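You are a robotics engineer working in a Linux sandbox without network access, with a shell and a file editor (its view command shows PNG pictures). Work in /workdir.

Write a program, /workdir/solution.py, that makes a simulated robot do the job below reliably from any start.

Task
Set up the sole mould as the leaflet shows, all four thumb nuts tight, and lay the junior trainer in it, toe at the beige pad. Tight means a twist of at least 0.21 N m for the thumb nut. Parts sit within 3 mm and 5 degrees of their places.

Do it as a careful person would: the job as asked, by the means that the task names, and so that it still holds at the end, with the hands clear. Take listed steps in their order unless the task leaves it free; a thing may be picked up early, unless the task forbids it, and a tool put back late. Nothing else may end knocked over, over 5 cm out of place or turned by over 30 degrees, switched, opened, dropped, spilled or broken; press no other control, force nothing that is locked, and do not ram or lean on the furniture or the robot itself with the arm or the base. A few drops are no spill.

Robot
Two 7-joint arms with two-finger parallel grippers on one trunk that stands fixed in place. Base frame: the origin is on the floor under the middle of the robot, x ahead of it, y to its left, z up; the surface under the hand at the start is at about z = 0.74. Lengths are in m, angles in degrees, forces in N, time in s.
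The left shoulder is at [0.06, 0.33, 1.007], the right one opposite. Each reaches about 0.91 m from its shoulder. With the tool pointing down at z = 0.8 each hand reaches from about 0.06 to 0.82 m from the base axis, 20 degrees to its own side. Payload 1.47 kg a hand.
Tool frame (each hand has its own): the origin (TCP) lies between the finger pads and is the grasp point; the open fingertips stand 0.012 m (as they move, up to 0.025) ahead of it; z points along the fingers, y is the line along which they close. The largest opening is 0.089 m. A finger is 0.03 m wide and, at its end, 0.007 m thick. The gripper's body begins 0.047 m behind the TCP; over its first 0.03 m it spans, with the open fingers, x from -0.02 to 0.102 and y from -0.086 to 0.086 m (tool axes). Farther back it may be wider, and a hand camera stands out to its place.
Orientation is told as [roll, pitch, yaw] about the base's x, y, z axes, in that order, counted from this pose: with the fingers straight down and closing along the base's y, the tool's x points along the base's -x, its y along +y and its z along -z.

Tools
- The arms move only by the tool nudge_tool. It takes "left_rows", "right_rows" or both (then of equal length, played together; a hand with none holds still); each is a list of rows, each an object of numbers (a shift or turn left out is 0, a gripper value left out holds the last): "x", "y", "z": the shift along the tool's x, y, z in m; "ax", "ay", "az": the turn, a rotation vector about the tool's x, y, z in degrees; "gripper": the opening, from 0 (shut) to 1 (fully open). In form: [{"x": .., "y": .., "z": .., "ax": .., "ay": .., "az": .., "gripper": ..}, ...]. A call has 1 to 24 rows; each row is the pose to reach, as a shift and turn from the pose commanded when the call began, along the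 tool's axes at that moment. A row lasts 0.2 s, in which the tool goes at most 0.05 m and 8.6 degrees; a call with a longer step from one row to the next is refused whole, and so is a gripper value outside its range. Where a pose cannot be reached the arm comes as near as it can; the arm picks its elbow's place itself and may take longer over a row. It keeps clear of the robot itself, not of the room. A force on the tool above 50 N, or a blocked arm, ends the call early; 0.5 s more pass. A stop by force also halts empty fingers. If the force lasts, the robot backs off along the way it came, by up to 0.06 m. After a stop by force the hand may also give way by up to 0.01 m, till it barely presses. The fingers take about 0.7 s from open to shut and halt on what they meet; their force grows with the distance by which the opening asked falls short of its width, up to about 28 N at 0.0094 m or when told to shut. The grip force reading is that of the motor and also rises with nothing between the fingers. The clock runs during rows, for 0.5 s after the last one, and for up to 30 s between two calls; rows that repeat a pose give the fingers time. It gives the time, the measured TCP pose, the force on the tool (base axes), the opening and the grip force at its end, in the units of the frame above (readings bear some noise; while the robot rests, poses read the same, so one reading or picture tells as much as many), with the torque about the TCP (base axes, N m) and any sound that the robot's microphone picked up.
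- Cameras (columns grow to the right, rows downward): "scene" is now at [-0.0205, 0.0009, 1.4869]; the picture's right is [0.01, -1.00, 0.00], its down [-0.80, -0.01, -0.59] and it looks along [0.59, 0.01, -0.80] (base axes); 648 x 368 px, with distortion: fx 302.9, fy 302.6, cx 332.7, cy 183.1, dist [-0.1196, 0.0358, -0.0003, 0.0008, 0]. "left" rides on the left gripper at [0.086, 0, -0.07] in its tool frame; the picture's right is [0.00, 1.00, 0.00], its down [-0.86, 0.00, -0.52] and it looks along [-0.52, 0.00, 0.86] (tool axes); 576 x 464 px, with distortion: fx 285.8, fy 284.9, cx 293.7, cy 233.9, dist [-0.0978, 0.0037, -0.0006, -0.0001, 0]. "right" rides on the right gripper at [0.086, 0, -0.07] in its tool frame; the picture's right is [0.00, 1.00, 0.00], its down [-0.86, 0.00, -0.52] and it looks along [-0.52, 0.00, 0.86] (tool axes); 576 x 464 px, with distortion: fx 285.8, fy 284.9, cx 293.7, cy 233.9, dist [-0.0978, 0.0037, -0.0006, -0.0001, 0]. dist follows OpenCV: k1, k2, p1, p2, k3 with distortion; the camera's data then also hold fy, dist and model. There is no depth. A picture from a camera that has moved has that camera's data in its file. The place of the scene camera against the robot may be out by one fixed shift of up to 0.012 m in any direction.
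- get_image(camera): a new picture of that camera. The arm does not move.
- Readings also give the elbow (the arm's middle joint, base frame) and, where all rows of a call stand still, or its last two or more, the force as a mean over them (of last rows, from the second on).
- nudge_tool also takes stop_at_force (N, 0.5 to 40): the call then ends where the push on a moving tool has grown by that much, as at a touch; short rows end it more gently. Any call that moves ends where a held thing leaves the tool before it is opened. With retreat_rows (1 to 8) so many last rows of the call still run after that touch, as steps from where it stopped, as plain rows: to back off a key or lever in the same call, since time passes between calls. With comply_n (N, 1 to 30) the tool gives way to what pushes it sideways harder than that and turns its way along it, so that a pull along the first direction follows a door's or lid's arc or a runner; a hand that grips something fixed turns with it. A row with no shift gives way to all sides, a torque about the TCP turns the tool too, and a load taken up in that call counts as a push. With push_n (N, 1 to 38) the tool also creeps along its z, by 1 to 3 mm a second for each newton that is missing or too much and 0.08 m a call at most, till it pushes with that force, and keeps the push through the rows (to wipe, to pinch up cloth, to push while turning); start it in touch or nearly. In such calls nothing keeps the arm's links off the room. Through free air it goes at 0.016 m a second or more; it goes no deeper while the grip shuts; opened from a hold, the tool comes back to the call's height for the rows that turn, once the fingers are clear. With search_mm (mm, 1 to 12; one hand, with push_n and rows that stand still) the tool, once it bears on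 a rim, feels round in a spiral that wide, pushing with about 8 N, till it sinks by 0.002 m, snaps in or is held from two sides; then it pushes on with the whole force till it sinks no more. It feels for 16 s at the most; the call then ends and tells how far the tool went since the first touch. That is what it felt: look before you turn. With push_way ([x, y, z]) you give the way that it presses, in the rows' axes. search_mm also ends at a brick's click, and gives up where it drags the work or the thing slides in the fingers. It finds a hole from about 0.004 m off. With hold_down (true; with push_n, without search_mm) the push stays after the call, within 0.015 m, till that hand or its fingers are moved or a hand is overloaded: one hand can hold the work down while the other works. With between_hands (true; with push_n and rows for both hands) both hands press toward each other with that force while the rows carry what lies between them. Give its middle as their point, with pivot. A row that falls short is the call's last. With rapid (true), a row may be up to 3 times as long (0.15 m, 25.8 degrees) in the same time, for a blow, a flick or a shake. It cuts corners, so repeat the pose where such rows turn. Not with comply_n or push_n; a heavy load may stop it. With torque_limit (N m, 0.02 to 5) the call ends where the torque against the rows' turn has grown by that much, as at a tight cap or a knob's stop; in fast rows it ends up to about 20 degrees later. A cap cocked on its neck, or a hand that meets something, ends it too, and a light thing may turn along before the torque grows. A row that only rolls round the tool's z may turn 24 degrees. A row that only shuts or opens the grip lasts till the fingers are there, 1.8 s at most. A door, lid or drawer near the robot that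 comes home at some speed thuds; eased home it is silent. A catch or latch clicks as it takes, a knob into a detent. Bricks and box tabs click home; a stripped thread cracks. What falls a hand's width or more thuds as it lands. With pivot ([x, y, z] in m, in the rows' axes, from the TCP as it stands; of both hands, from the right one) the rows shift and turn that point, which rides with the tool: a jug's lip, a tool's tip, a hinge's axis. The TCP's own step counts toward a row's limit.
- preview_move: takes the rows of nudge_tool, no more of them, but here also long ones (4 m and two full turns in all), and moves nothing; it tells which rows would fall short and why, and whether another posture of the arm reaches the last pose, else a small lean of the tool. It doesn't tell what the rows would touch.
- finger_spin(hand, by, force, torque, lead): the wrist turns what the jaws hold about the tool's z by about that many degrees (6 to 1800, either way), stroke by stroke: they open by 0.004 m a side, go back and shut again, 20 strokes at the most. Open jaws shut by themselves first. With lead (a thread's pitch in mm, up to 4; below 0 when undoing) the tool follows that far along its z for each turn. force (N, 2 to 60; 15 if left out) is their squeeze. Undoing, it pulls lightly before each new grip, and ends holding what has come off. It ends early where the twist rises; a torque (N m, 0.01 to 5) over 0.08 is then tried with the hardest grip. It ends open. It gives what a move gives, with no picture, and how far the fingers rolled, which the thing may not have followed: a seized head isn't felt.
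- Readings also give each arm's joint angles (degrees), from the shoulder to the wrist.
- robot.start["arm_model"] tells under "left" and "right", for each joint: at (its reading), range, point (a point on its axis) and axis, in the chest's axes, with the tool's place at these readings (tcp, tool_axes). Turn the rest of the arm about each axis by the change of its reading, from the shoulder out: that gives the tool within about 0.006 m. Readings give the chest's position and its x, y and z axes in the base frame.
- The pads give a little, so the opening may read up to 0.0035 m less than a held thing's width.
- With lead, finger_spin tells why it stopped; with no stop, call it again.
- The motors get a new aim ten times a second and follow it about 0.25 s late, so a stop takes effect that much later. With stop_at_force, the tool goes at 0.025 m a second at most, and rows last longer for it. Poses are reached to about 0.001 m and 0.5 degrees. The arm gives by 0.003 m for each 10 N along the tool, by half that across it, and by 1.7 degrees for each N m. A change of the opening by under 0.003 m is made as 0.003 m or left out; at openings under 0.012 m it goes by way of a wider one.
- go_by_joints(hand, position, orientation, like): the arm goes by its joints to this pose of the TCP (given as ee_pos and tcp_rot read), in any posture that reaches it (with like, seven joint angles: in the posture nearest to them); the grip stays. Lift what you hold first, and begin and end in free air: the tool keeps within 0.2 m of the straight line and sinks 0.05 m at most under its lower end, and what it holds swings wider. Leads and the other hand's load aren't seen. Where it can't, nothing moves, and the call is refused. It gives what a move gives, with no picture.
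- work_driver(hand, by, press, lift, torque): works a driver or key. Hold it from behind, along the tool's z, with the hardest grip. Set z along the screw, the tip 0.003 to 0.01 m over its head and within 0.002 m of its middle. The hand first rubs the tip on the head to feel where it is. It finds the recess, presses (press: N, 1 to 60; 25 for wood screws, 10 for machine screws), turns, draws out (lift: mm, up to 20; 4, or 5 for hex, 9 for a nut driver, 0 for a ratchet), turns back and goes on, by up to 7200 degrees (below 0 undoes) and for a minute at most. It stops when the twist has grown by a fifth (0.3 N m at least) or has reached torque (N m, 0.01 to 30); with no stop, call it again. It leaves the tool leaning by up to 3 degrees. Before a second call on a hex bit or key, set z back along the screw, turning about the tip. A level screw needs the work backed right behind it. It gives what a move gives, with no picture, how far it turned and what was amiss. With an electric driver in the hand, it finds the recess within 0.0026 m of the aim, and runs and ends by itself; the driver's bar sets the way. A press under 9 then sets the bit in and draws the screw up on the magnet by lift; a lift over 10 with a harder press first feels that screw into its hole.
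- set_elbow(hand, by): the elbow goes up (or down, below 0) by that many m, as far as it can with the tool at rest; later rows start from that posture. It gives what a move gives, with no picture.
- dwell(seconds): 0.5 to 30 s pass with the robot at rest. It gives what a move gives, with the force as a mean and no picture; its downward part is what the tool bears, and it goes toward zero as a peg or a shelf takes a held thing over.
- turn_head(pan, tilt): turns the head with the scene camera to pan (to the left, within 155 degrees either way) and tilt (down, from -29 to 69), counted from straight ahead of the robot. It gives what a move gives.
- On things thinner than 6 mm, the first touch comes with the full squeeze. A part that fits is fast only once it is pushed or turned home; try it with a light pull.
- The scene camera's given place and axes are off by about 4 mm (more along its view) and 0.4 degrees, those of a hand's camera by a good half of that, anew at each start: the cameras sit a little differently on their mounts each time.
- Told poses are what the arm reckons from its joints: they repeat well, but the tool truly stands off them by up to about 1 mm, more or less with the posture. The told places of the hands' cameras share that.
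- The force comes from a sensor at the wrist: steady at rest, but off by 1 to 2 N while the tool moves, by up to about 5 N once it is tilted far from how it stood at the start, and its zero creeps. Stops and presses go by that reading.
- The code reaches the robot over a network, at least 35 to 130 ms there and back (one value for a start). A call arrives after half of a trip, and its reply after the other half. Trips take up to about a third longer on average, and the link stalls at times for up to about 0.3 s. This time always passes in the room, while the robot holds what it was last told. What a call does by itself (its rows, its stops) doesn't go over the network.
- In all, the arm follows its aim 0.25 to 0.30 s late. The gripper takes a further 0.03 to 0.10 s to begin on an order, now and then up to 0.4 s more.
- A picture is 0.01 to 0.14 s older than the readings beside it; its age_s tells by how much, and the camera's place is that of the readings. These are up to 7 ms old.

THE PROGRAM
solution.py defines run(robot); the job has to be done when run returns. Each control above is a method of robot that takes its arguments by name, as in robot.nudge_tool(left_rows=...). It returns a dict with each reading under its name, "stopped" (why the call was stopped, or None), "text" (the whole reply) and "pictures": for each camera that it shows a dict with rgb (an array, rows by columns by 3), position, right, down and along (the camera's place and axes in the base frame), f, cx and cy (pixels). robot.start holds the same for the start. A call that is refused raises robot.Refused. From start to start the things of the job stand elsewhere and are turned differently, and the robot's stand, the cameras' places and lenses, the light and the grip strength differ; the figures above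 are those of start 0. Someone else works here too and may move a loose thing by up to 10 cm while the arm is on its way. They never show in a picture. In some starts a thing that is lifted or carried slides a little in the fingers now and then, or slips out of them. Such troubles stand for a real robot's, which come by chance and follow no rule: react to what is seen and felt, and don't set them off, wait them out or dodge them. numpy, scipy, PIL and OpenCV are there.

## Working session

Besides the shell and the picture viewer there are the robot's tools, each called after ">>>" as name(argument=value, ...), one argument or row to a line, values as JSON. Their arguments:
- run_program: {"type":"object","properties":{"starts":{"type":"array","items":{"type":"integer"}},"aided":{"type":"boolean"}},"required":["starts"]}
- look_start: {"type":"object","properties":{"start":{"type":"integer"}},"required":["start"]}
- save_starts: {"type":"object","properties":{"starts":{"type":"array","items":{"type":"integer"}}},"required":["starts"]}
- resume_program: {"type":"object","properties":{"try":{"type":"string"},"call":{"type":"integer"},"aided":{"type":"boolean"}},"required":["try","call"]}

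Start 0 reads:
time: 0.0
left_ee_pos: [0.4187, 0.197, 1.0719]
left_tcp_rot: [0.1, 0.1, 0.0]
left_force: [0.0, 0.0, 0.0]
left_ft_torque: [0.0, 0.0, 0.0]
left_gripper_width: 0.0887
left_finger_force: 0.1
left_joint angles: [38.1, -19.4, -14.8, 118.5, -5.0, 80.4, -155.0]
left_elbow: [0.0298, 0.371, 1.3002]
right_ee_pos: [0.367, -0.1362, 1.0937]
right_tcp_rot: [0.0, 0.0, 0.0]
right_force: [0.0, 0.0, 0.0]
right_ft_torque: [0.0, 0.0, 0.0]
right_gripper_width: 0.0887
right_finger_force: 0.1
right_joint angles: [59.0, -24.1, -20.8, 117.8, -8.3, 84.9, -139.4]
right_elbow: [0.037, -0.4038, 1.295]
chest position: [0.0, -0.0, 1.007]
chest axes: [[1.0, -0.0002, 0.0], [0.0002, 1.0, 0.0], [0.0, 0.0, 1.0]]
head pan, tilt: [0.6, 53.5]
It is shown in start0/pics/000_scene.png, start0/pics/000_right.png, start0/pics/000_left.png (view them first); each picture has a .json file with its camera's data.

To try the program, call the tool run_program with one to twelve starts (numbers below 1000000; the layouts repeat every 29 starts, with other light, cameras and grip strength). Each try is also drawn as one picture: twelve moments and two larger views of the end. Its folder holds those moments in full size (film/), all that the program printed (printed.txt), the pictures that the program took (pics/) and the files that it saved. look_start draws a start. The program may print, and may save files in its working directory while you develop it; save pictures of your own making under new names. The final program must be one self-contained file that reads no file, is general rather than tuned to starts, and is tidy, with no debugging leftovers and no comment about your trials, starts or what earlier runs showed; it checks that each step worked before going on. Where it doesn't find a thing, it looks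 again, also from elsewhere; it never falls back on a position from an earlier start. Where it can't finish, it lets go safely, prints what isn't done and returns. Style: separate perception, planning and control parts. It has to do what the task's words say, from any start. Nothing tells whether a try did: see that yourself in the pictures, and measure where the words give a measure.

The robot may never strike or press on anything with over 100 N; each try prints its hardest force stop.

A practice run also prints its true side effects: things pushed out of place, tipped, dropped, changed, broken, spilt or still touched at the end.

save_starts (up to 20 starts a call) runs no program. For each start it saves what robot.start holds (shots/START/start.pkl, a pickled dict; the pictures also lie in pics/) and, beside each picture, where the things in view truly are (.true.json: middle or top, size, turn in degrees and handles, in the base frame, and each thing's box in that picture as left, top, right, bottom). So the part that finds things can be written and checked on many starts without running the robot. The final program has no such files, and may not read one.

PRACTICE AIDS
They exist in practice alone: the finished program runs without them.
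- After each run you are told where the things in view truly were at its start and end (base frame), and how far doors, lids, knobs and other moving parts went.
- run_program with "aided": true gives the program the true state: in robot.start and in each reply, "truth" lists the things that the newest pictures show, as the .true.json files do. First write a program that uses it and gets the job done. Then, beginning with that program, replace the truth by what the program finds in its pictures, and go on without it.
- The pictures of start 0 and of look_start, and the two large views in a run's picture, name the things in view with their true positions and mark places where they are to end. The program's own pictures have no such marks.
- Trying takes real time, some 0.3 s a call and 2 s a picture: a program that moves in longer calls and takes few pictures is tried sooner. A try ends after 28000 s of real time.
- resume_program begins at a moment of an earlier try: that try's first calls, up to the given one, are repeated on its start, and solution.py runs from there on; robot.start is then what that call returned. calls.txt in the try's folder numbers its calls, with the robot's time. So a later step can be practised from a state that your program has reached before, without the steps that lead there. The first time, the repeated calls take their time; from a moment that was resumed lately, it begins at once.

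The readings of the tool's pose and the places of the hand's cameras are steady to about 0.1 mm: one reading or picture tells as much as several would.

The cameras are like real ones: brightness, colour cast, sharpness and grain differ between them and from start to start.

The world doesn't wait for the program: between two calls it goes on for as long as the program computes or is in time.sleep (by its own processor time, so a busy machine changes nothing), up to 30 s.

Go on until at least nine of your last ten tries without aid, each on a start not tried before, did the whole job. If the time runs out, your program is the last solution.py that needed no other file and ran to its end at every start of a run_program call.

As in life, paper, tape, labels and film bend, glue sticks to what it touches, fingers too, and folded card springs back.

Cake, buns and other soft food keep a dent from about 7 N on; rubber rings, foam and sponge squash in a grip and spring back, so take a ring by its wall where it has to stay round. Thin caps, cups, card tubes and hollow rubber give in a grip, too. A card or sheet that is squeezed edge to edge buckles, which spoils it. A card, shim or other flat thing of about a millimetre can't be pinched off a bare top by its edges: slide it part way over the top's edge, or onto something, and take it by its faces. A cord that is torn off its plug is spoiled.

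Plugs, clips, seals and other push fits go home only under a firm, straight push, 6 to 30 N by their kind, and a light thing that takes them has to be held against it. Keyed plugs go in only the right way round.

```bash
cd /workdir; ls -laR . | head -50; cat start0/pics/*.json; nproc; free -g; python3 -V
```

```text
.:
total 16
drwxr-xr-x  4 agent agent 4096 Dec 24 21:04 .
drwxr-xr-x 22 root  root  4096 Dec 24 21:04 ..
drwxr-xr-x  2 agent agent 4096 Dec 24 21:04 pics
drwxr-xr-x  3 agent agent 4096 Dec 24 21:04 start0

./pics:
total 8
drwxr-xr-x 2 agent agent 4096 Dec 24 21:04 .
drwxr-xr-x 4 agent agent 4096 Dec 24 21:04 ..

./start0:
total 12
drwxr-xr-x 3 agent agent 4096 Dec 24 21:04 .
drwxr-xr-x 4 agent agent 4096 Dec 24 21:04 ..
drwxr-xr-x 2 agent agent 4096 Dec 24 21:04 pics

./start0/pics:
total 1128
drwxr-xr-x 2 agent agent   4096 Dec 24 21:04 .
drwxr-xr-x 3 agent agent   4096 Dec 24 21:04 ..
-rw-r--r-- 1 agent agent    274 Jan  1  1970 000_left.json
-rw-r--r-- 1 agent agent 411948 Jan  1  1970 000_left.png
-rw-r--r-- 1 agent agent    275 Jan  1  1970 000_right.json
-rw-r--r-- 1 agent agent 405659 Jan  1  1970 000_right.png
-rw-r--r-- 1 agent agent    276 Jan  1  1970 000_scene.json
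-rw-r--r-- 1 agent agent 308736 Jan  1  1970 000_scene.png
{"position": [0.333, 0.197, 1.1428], "right": [-0.0002, 1.0, 0.0026], "down": [0.8567, -0.0012, 0.5159], "along": [0.5159, 0.0023, -0.8567], "f": 285.8, "cx": 293.7, "cy": 233.9, "fy": 284.9, "dist": [-0.0978, 0.0037, -0.0006, -0.0001, 0], "model": "radial", "age_s": 0.027}{"position": [0.2808, -0.136, 1.1643], "right": [-0.0011, 1.0, 0.0014], "down": [0.8556, 0.0002, 0.5176], "along": [0.5176, 0.0018, -0.8556], "f": 285.8, "cx": 293.7, "cy": 233.9, "fy": 284.9, "dist": [-0.0978, 0.0037, -0.0006, -0.0001, 0], "model": "radial", "age_s": 0.039}{"position": [-0.0205, 0.0009, 1.4869], "right": [0.0108, -0.9999, 0.0], "down": [-0.8037, -0.0087, -0.595], "along": [0.595, 0.0064, -0.8037], "f": 302.9, "cx": 332.7, "cy": 183.1, "fy": 302.6, "dist": [-0.1196, 0.0358, -0.0003, 0.0008, 0], "model": "radial", "age_s": 0.056}2
               total        used        free      shared  buff/cache   available
Mem:               3           0           3           0           0           3
Swap:              0           0           0
Python 3.13.15
```

View /workdir/start0/pics/000_scene.png

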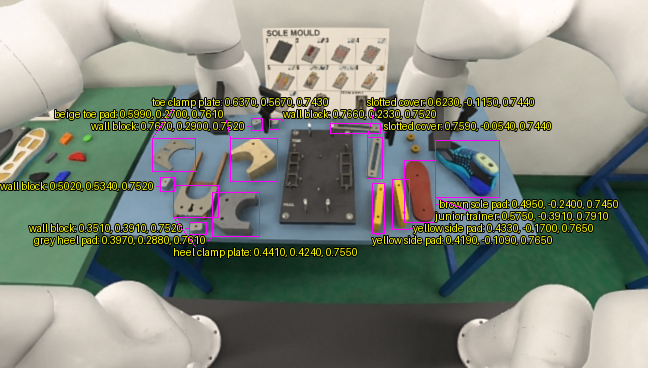

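View /workdir/start0/pics/000_left.png

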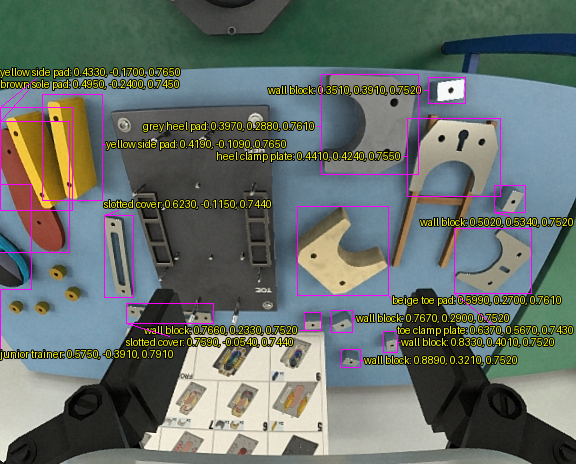

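View /workdir/start0/pics/000_right.png

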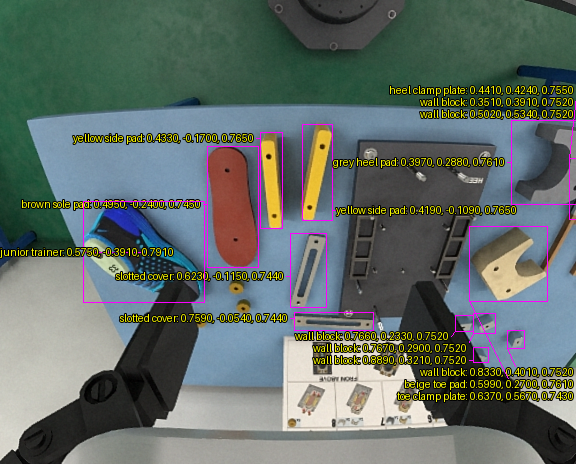

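>>> save_starts(
  starts=[0,1,2,3,4,5,6,7,8,9,10,11,12,13,14,15,16,17,18,19],
)

```text
shots/0: start.pkl, pics/000_scene.true.json, pics/000_right.true.json, pics/000_left.true.json
shots/1: start.pkl, pics/000_scene.true.json, pics/000_right.true.json, pics/000_left.true.json
shots/2: start.pkl, pics/000_scene.true.json, pics/000_right.true.json, pics/000_left.true.json
shots/3: start.pkl, pics/000_scene.true.json, pics/000_right.true.json, pics/000_left.true.json
shots/4: start.pkl, pics/000_scene.true.json, pics/000_right.true.json, pics/000_left.true.json
shots/5: start.pkl, pics/000_scene.true.json, pics/000_right.true.json, pics/000_left.true.json
shots/6: start.pkl, pics/000_scene.true.json, pics/000_right.true.json, pics/000_left.true.json
shots/7: start.pkl, pics/000_scene.true.json, pics/000_right.true.json, pics/000_left.true.json
shots/8: start.pkl, pics/000_scene.true.json, pics/000_right.true.json, pics/000_left.true.json
shots/9: start.pkl, pics/000_scene.true.json, pics/000_right.true.json, pics/000_left.true.json
shots/10: start.pkl, pics/000_scene.true.json, pics/000_right.true.json, pics/000_left.true.json
shots/11: start.pkl, pics/000_scene.true.json, pics/000_right.true.json, pics/000_left.true.json
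shots/12: start.pkl, pics/000_scene.true.json, pics/000_right.true.json, pics/000_left.true.json
shots/13: start.pkl, pics/000_scene.true.json, pics/000_right.true.json, pics/000_left.true.json
shots/14: start.pkl, pics/000_scene.true.json, pics/000_right.true.json, pics/000_left.true.json
shots/15: start.pkl, pics/000_scene.true.json, pics/000_right.true.json, pics/000_left.true.json
shots/16: start.pkl, pics/000_scene.true.json, pics/000_right.true.json, pics/000_left.true.json
shots/17: start.pkl, pics/000_scene.true.json, pics/000_right.true.json, pics/000_left.true.json
shots/18: start.pkl, pics/000_scene.true.json, pics/000_right.true.json, pics/000_left.true.json
shots/19: start.pkl, pics/000_scene.true.json, pics/000_right.true.json, pics/000_left.true.json
```

>>> look_start(
  start=1,
)

```text
time: 0.0
left_ee_pos: [0.4158, 0.2031, 1.0264]
left_tcp_rot: [0.0, 0.1, 0.1]
left_force: [0.0, 0.0, 0.0]
left_ft_torque: [0.0, 0.0, 0.0]
left_gripper_width: 0.0888
left_finger_force: 0.0
left_joint angles: [38.1, -20.3, -16.0, 126.6, -5.7, 73.1, -155.1]
left_elbow: [0.0259, 0.3751, 1.2989]
right_ee_pos: [0.3619, -0.1488, 1.081]
right_tcp_rot: [0.0, 0.0, 0.0]
right_force: [0.0, 0.0, 0.0]
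right_ft_torque: [0.0, 0.0, 0.0]
right_gripper_width: 0.0888
right_finger_force: 0.1
right_joint angles: [59.3, -26.8, -21.8, 121.7, -9.7, 83.5, -139.2]
right_elbow: [0.0309, -0.4159, 1.2901]
chest position: [0.0001, 0.0, 1.007]
chest axes: [[1.0, -0.0002, 0.0], [0.0002, 1.0, 0.0], [0.0, 0.0, 1.0]]
head pan, tilt: [-5.3, 54.7]
pictures: runs/002_start1/pics/000_scene.png, runs/002_start1/pics/000_right.png, runs/002_start1/pics/000_left.png
```

```bash
cd /workdir; ls -R shots/0 runs; cat shots/0/pics/000_scene.true.json; echo; cat shots/0/pics/000_left.true.json; echo; python3 -c "
import pickle
d=pickle.load(open('shots/0/start.pkl','rb'))
for k,v in d.items():
    if k=='pictures':
        for c,p in v.items():
            print(c,{kk:(vv if kk!='rgb' else vv.shape) for kk,vv in p.items()})
    else: print(k,':',v)
"; pip list 2>/dev/null
```

```text
runs:
002_start1

runs/002_start1:
pics

runs/002_start1/pics:
000_left.json
000_left.png
000_right.json
000_right.png
000_scene.json
000_scene.png

shots/0:
pics
start.pkl

shots/0/pics:
000_left.json
000_left.png
000_left.true.json
000_right.json
000_right.png
000_right.true.json
000_scene.json
000_scene.png
000_scene.true.json
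{"time_s": 0.0, "things": [{"name": "brown sole pad", "centre": [0.495, -0.24, 0.745], "size": [0.073, 0.219, 0.01], "yaw": -90.0, "tilt": 0, "foot_top_z": [0.74, 0.75], "box": [404, 160, 435, 222]}, {"name": "wall block", "centre": [0.766, 0.233, 0.752], "size": [0.022, 0.034, 0.024], "yaw": 3.0, "tilt": 0, "foot_top_z": [0.74, 0.764], "box": [269, 119, 279, 129]}, {"name": "wall block", "centre": [0.767, 0.29, 0.752], "size": [0.022, 0.034, 0.024], "yaw": -146.0, "tilt": 0, "foot_top_z": [0.74, 0.764], "box": [251, 118, 262, 130]}, {"name": "wall block", "centre": [0.889, 0.321, 0.752], "size": [0.022, 0.034, 0.024], "yaw": -23.0, "tilt": 0, "foot_top_z": [0.74, 0.764]}, {"name": "wall block", "centre": [0.502, 0.534, 0.752], "size": [0.022, 0.034, 0.024], "yaw": -100.0, "tilt": 0, "foot_top_z": [0.74, 0.764], "box": [160, 177, 174, 191]}, {"name": "wall block", "centre": [0.351, 0.391, 0.752], "size": [0.022, 0.034, 0.024], "yaw": -170.0, "tilt": 0, "foot_top_z": [0.74, 0.764], "box": [189, 222, 206, 234]}, {"name": "wall block", "centre": [0.833, 0.401, 0.752], "size": [0.022, 0.034, 0.024], "yaw": -77.0, "tilt": 0, "foot_top_z": [0.74, 0.764]}, {"name": "slotted cover", "centre": [0.759, -0.054, 0.744], "size": [0.03, 0.172, 0.009], "yaw": 175.0, "tilt": 0, "foot_top_z": [0.74, 0.749], "box": [330, 123, 380, 133]}, {"name": "slotted cover", "centre": [0.623, -0.115, 0.744], "size": [0.03, 0.172, 0.009], "yaw": -102.0, "tilt": 0, "foot_top_z": [0.74, 0.749], "box": [367, 137, 382, 178]}, {"name": "yellow side pad", "centre": [0.419, -0.109, 0.765], "size": [0.018, 0.132, 0.05], "yaw": -99.0, "tilt": 0, "foot_top_z": [0.74, 0.79], "box": [372, 183, 384, 233]}, {"name": "yellow side pad", "centre": [0.433, -0.17, 0.765], "size": [0.018, 0.132, 0.05], "yaw": -87.0, "tilt":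 0, "foot_top_z": [0.74, 0.79], "box": [392, 179, 409, 229]}, {"name": "grey heel pad", "centre": [0.397, 0.288, 0.761], "size": [0.116, 0.102, 0.042], "yaw": 179.0, "tilt": 0, "foot_top_z": [0.74, 0.782], "box": [212, 192, 259, 236]}, {"name": "beige toe pad", "centre": [0.599, 0.27, 0.761], "size": [0.116, 0.102, 0.042], "yaw": -138.0, "tilt": 0, "foot_top_z": [0.74, 0.782], "box": [230, 138, 277, 181]}, {"name": "heel clamp plate", "centre": [0.441, 0.424, 0.755], "size": [0.116, 0.102, 0.006], "yaw": -92.0, "tilt": 0, "foot_top_z": [0.752, 0.758], "box": [173, 185, 218, 217]}, {"name": "toe clamp plate", "centre": [0.637, 0.567, 0.743], "size": [0.116, 0.102, 0.006], "yaw": -27.0, "tilt": 0, "foot_top_z": [0.74, 0.746], "box": [152, 138, 195, 171]}, {"name": "junior trainer", "centre": [0.575, -0.391, 0.791], "size": [0.082, 0.228, 0.101], "yaw": -59.0, "tilt": 0, "foot_top_z": [0.74, 0.841], "box": [435, 140, 499, 197]}]}
{"time_s": 0.0, "things": [{"name": "brown sole pad", "centre": [0.495, -0.24, 0.745], "size": [0.073, 0.219, 0.01], "yaw": -90.0, "tilt": 0, "foot_top_z": [0.74, 0.75], "box": [-12, 121, 69, 252]}, {"name": "wall block", "centre": [0.766, 0.233, 0.752], "size": [0.022, 0.034, 0.024], "yaw": 3.0, "tilt": 0, "foot_top_z": [0.74, 0.764], "box": [304, 312, 321, 330]}, {"name": "wall block", "centre": [0.767, 0.29, 0.752], "size": [0.022, 0.034, 0.024], "yaw": -146.0, "tilt": 0, "foot_top_z": [0.74, 0.764], "box": [331, 310, 352, 332]}, {"name": "wall block", "centre": [0.889, 0.321, 0.752], "size": [0.022, 0.034, 0.024], "yaw": -23.0, "tilt": 0, "foot_top_z": [0.74, 0.764], "box": [341, 349, 360, 367]}, {"name": "wall block", "centre": [0.502, 0.534, 0.752], "size": [0.022, 0.034, 0.024], "yaw": -100.0, "tilt": 0, "foot_top_z": [0.74, 0.764], "box": [494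, 185, 525, 212]}, {"name": "wall block", "centre": [0.351, 0.391, 0.752], "size": [0.022, 0.034, 0.024], "yaw": -170.0, "tilt": 0, "foot_top_z": [0.74, 0.764], "box": [428, 77, 465, 103]}, {"name": "wall block", "centre": [0.833, 0.401, 0.752], "size": [0.022, 0.034, 0.024], "yaw": -77.0, "tilt": 0, "foot_top_z": [0.74, 0.764], "box": [383, 331, 397, 352]}, {"name": "slotted cover", "centre": [0.759, -0.054, 0.744], "size": [0.03, 0.172, 0.009], "yaw": 175.0, "tilt": 0, "foot_top_z": [0.74, 0.749], "box": [126, 303, 213, 323]}, {"name": "slotted cover", "centre": [0.623, -0.115, 0.744], "size": [0.03, 0.172, 0.009], "yaw": -102.0, "tilt": 0, "foot_top_z": [0.74, 0.749], "box": [104, 215, 133, 297]}, {"name": "yellow side pad", "centre": [0.419, -0.109, 0.765], "size": [0.018, 0.132, 0.05], "yaw": -99.0, "tilt": 0, "foot_top_z": [0.74, 0.79], "box": [42, 94, 102, 200]}, {"name": "yellow side pad", "centre": [0.433, -0.17, 0.765], "size": [0.018, 0.132, 0.05], "yaw": -87.0, "tilt": 0, "foot_top_z": [0.74, 0.79], "box": [0, 107, 72, 210]}, {"name": "grey heel pad", "centre": [0.397, 0.288, 0.761], "size": [0.116, 0.102, 0.042], "yaw": 179.0, "tilt": 0, "foot_top_z": [0.74, 0.782], "box": [321, 74, 418, 174]}, {"name": "beige toe pad", "centre": [0.599, 0.27, 0.761], "size": [0.116, 0.102, 0.042], "yaw": -138.0, "tilt": 0, "foot_top_z": [0.74, 0.782], "box": [297, 206, 388, 295]}, {"name": "heel clamp plate", "centre": [0.441, 0.424, 0.755], "size": [0.116, 0.102, 0.006], "yaw": -92.0, "tilt": 0, "foot_top_z": [0.752, 0.758], "box": [407, 118, 500, 196]}, {"name": "toe clamp plate", "centre": [0.637, 0.567, 0.743], "size": [0.116, 0.102, 0.006], "yaw": -27.0, "tilt": 0, "foot_top_z": [0.74, 0.746], "box": [454, 228, 531, 293]}, {"name": "junior trainer", "centre": [0.575, -0.391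, 0.791], "size": [0.082, 0.228, 0.101], "yaw": -59.0, "tilt": 0, "foot_top_z": [0.74, 0.841], "box": [-42, 184, 31, 289]}]}
stopped : None
text : time: 0.0
left_ee_pos: [0.4187, 0.197, 1.0719]
left_tcp_rot: [0.1, 0.1, 0.0]
left_force: [0.0, 0.0, 0.0]
left_ft_torque: [0.0, 0.0, 0.0]
left_gripper_width: 0.0887
left_finger_force: 0.1
left_joint angles: [38.1, -19.4, -14.8, 118.5, -5.0, 80.4, -155.0]
left_elbow: [0.0298, 0.371, 1.3002]
right_ee_pos: [0.367, -0.1362, 1.0937]
right_tcp_rot: [0.0, 0.0, 0.0]
right_force: [0.0, 0.0, 0.0]
right_ft_torque: [0.0, 0.0, 0.0]
right_gripper_width: 0.0887
right_finger_force: 0.1
right_joint angles: [59.0, -24.1, -20.8, 117.8, -8.3, 84.9, -139.4]
right_elbow: [0.037, -0.4038, 1.295]
chest position: [0.0, -0.0, 1.007]
chest axes: [[1.0, -0.0002, 0.0], [0.0002, 1.0, 0.0], [0.0, 0.0, 1.0]]
head pan, tilt: [0.6, 53.5]
time : 0.0
left_ee_pos : [0.4187, 0.197, 1.0719]
left_tcp_rot : [0.1, 0.1, 0.0]
left_force : [0.0, 0.0, 0.0]
left_ft_torque : [0.0, 0.0, 0.0]
left_gripper_width : 0.0887
left_finger_force : 0.1
left_joint angles : [38.1, -19.4, -14.8, 118.5, -5.0, 80.4, -155.0]
left_elbow : [0.0298, 0.371, 1.3002]
right_ee_pos : [0.367, -0.1362, 1.0937]
right_tcp_rot : [0.0, 0.0, 0.0]
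right_force : [0.0, 0.0, 0.0]
right_ft_torque : [0.0, 0.0, 0.0]
right_gripper_width : 0.0887
right_finger_force : 0.1
right_joint angles : [59.0, -24.1, -20.8, 117.8, -8.3, 84.9, -139.4]
right_elbow : [0.037, -0.4038, 1.295]
chest position : [0.0, -0.0, 1.007]
chest axes : [[1.0, -0.0002, 0.0], [0.0002, 1.0, 0.0], [0.0, 0.0, 1.0]]
head pan, tilt : [0.6, 53.5]
scene {'position': array([-2.0500e-02,  9.0000e-04,  1.4869e+00]), 'right': array([ 0.0108, -0.9999,  0.    ]), 'down': array([-0.8037, -0.0087, -0.595 ]), 'along': array([ 0.595 ,  0.0064, -0.8037]), 'f': 302.9, 'cx': 332.7, 'cy': 183.1, 'fy': 302.6, 'dist': array([-0.1196,  0.0358, -0.0003,  0.0008,  0.    ]), 'model': 'radial', 'age_s': 0.056, 'rgb': (368, 648, 3)}
right {'position': array([ 0.2808, -0.136 ,  1.1643]), 'right': array([-0.0011,  1.    ,  0.0014]), 'down': array([8.556e-01, 2.000e-04, 5.176e-01]), 'along': array([ 0.5176,  0.0018, -0.8556]), 'f': 285.8, 'cx': 293.7, 'cy': 233.9, 'fy': 284.9, 'dist': array([-0.0978,  0.0037, -0.0006, -0.0001,  0.    ]), 'model': 'radial', 'age_s': 0.039, 'rgb': (464, 576, 3)}
left {'position': array([0.333 , 0.197 , 1.1428]), 'right': array([-2.0e-04,  1.0e+00,  2.6e-03]), 'down': array([ 0.8567, -0.0012,  0.5159]), 'along': array([ 0.5159,  0.0023, -0.8567]), 'f': 285.8, 'cx': 293.7, 'cy': 233.9, 'fy': 284.9, 'dist': array([-0.0978,  0.0037, -0.0006, -0.0001,  0.    ]), 'model': 'radial', 'age_s': 0.027, 'rgb': (464, 576, 3)}
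arm_model : {'left': {'at': [38.12, -19.35, -14.75, 118.48, -4.97, 80.44, -155.01], 'range': [[-175.0, 175.0], [-116.0, 118.0], [-175.0, 175.0], [-3.0, 181.0], [-175.0, 175.0], [-95.0, 178.0], [-175.0, 175.0]], 'point': [[0.06, 0.33, 0.0], [0.06, 0.33, 0.0], [-0.0164, 0.3899, 0.2764], [0.0295, 0.3709, 0.2933], [0.3501, 0.2288, 0.3118], [0.3501, 0.2288, 0.3118], [0.4189, 0.1968, 0.2146]], 'axis': [[0.0, 0.0, -1.0], [0.6173, 0.7868, 0.0], [0.2607, -0.2045, -0.9435], [0.4079, 0.9091, -0.0844], [-0.8935, 0.4165, 0.1682], [0.4227, 0.9063, 0.001], [0.0015, -0.0018, 1.0]], 'slides': [False, False, False, False, False, False, False], 'tcp': [0.4186, 0.1971, 0.0648], 'tool_axes': [[-1.0, 0.0003, 0.0015], [0.0003, 1.0, 0.0018], [-0.0015, 0.0018, -1.0]]}, 'right': {'at': [59.0, -24.06, -20.83, 117.77, -8.35, 84.88, -139.43], 'range': [[-175.0, 175.0], [-116.0, 118.0], [-175.0, 175.0], [-3.0, 181.0], [-175.0, 175.0], [-95.0, 178.0], [-175.0, 175.0]], 'point': [[0.06, -0.33, 0.0], [0.06, -0.33, 0.0], [-0.0015, -0.4324, 0.2676], [0.0376, -0.4036, 0.2876], [0.3092, -0.1858, 0.3336], [0.3092, -0.1858, 0.3336], [0.3669, -0.1363, 0.2367]], 'axis': [[0.0, 0.0, 1.0], [-0.8571, 0.5151, 0.0], [-0.21, -0.3494, 0.9132], [-0.6338, 0.7598, 0.145], [0.7565, 0.648, -0.0884], [-0.6505, 0.7595, 0.0003], [0.0005, 0.0008, -1.0]], 'slides': [False, False, False, False, False, False, False], 'tcp': [0.367, -0.1362, 0.0869], 'tool_axes': [[-1.0, -0.0002, -0.0005], [-0.0002, 1.0, 0.0008], [0.0005, 0.0008, -1.0]]}}
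```

View /workdir/runs/002_start1/pics/000_scene.png

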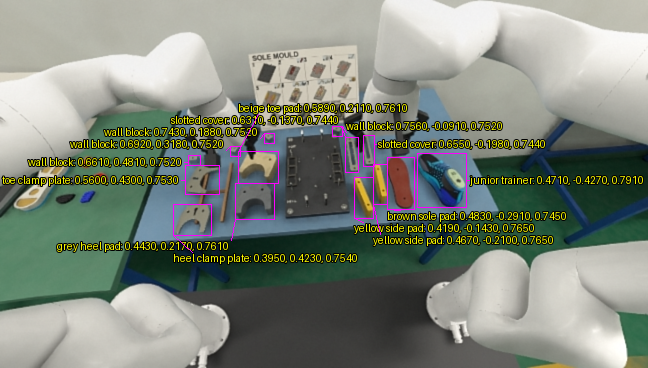

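```bash
cd /workdir; mkdir -p dev tmp; cat > dev/up.py <<'E'
import sys, cv2
src=sys.argv[1]; dst=sys.argv[2]; s=float(sys.argv[3])
im=cv2.imread(src)
if len(sys.argv)>4:
    l,t,r,b=map(int,sys.argv[4:8]); im=im[t:b,l:r]
if len(sys.argv)>8: im=cv2.rotate(im,cv2.ROTATE_180)
cv2.imwrite(dst,cv2.resize(im,None,fx=s,fy=s,interpolation=cv2.INTER_CUBIC))
E
python3 dev/up.py shots/0/pics/000_scene.png tmp/a.png 3.5 130 15 530 250
python3 dev/up.py shots/0/pics/000_left.png tmp/b.png 2.4 0 0 576 464 r
python3 dev/up.py shots/0/pics/000_right.png tmp/c.png 2.4 0 0 576 464 r; python3 -c "import numpy, scipy, cv2, PIL; print(numpy.__version__, scipy.__version__, cv2.__version__, PIL.__version__)"; python3 -c "import matplotlib" ; python3 -c "import numba"; python3 -c "import torch"; python3 -c "import sklearn"; which gcc g++ cc
```

```text
2.3.5 1.16.1 4.12.0 12.3.0Traceback (most recent call last):
  File "<string>", line 1, in <module>
    import matplotlib
ModuleNotFoundError: No module named 'matplotlib'
Traceback (most recent call last):
  File "<string>", line 1, in <module>
    import numba
ModuleNotFoundError: No module named 'numba'
Traceback (most recent call last):
  File "<string>", line 1, in <module>
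    import torch
ModuleNotFoundError: No module named 'torch'
Traceback (most recent call last):
  File "<string>", line 1, in <module>
    import sklearn
ModuleNotFoundError: No module named 'sklearn'
which: no gcc in (/usr/local/sbin:/usr/local/bin:/usr/sbin:/usr/bin:/sbin:/bin)
which: no g++ in (/usr/local/sbin:/usr/local/bin:/usr/sbin:/usr/bin:/sbin:/bin)
which: no cc in (/usr/local/sbin:/usr/local/bin:/usr/sbin:/usr/bin:/sbin:/bin)
```

View /workdir/tmp/a.png

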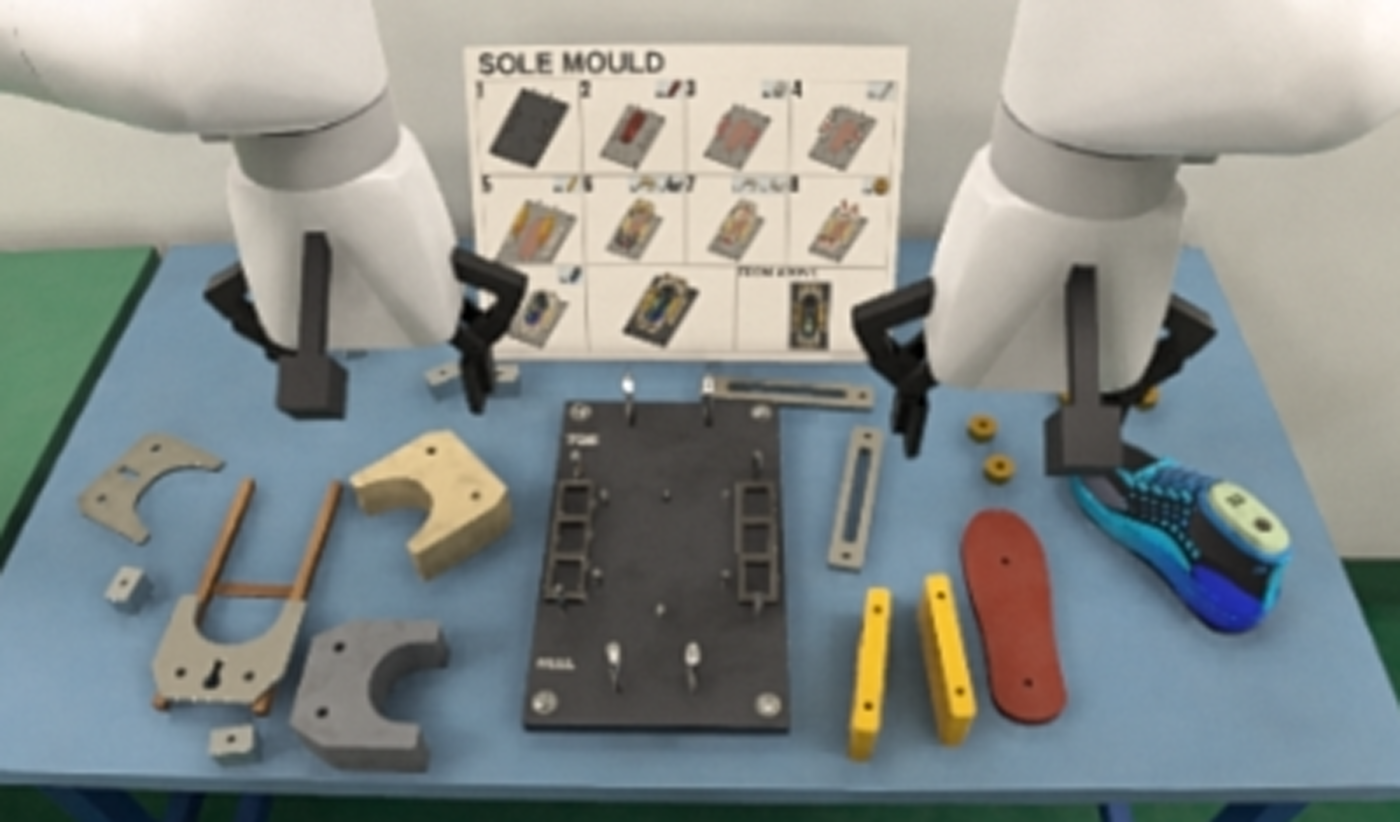

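View /workdir/tmp/b.png

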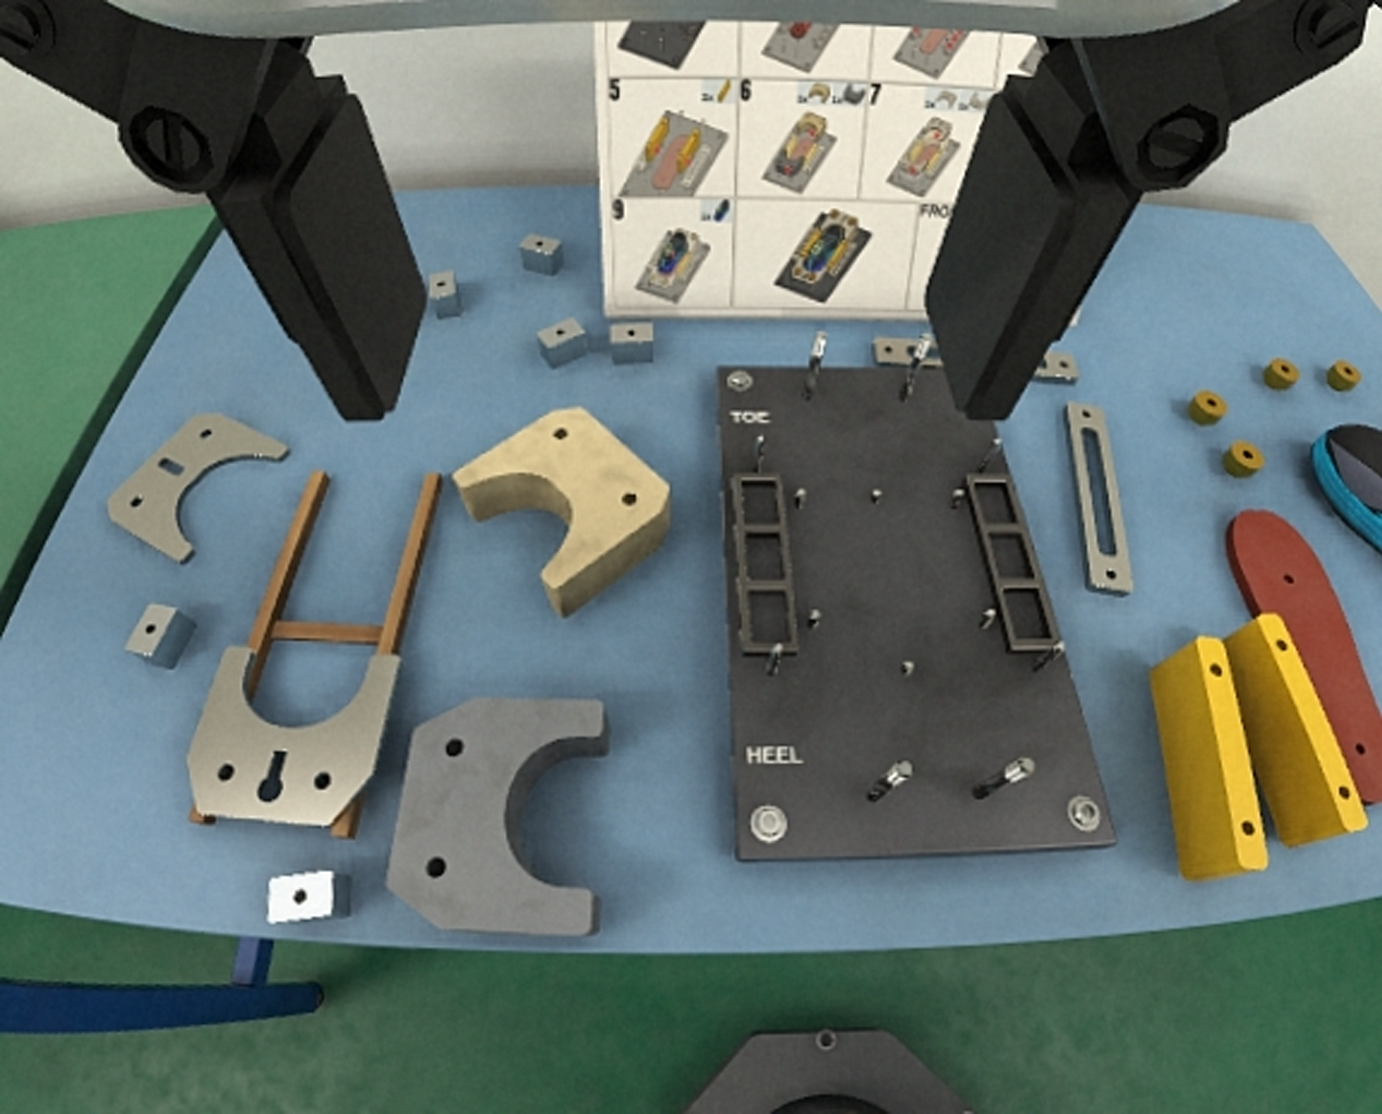

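View /workdir/tmp/c.png

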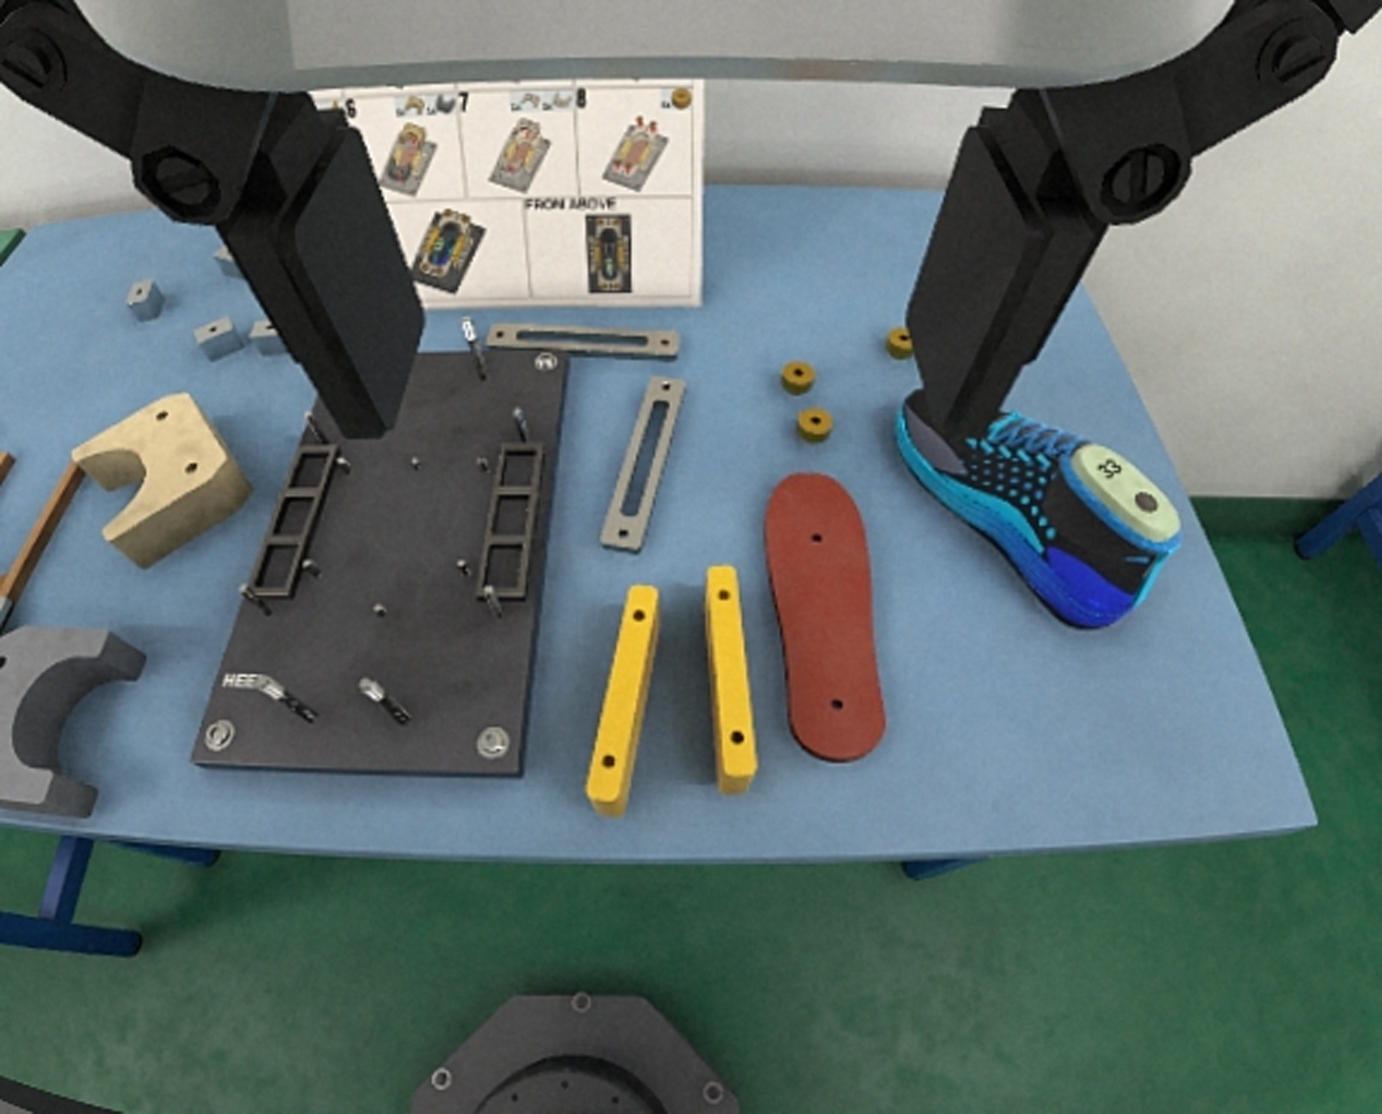

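>>> save_starts(
  starts=[20,21,22,23,24,25,26,27,28],
)

```text
shots/20: start.pkl, pics/000_scene.true.json, pics/000_right.true.json, pics/000_left.true.json
shots/21: start.pkl, pics/000_scene.true.json, pics/000_right.true.json, pics/000_left.true.json
shots/22: start.pkl, pics/000_scene.true.json, pics/000_right.true.json, pics/000_left.true.json
shots/23: start.pkl, pics/000_scene.true.json, pics/000_right.true.json, pics/000_left.true.json
shots/24: start.pkl, pics/000_scene.true.json, pics/000_right.true.json, pics/000_left.true.json
shots/25: start.pkl, pics/000_scene.true.json, pics/000_right.true.json, pics/000_left.true.json
shots/26: start.pkl, pics/000_scene.true.json, pics/000_right.true.json, pics/000_left.true.json
shots/27: start.pkl, pics/000_scene.true.json, pics/000_right.true.json, pics/000_left.true.json
shots/28: start.pkl, pics/000_scene.true.json, pics/000_right.true.json, pics/000_left.true.json
```

```bash
cd /workdir; cat > dev/mont.py <<'E'
import cv2, numpy as np, sys
def mont(ims, cols):
    h=max(i.shape[0] for i in ims); w=max(i.shape[1] for i in ims)
    rows=(len(ims)+cols-1)//cols
    M=np.zeros((rows*h,cols*w,3),np.uint8)
    for k,i in enumerate(ims):
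        M[(k//cols)*h:(k//cols)*h+i.shape[0],(k%cols)*w:(k%cols)*w+i.shape[1]]=i
    return M
E
python3 - <<'E'
import sys; sys.path.insert(0,'dev')
from mont import *
for g in range(0,20,10):
    ims=[]
    for s in range(g,g+10):
        im=cv2.imread(f'shots/{s}/pics/000_scene.png')[10:290,70:600]
        im=cv2.resize(im,None,fx=1.4,fy=1.4,interpolation=cv2.INTER_CUBIC)
        cv2.putText(im,str(s),(5,25),0,1,(0,0,255),2)
        ims.append(im)
    cv2.imwrite(f'tmp/m{g}.png',mont(ims,2))
E
```

```text
(no output)
```

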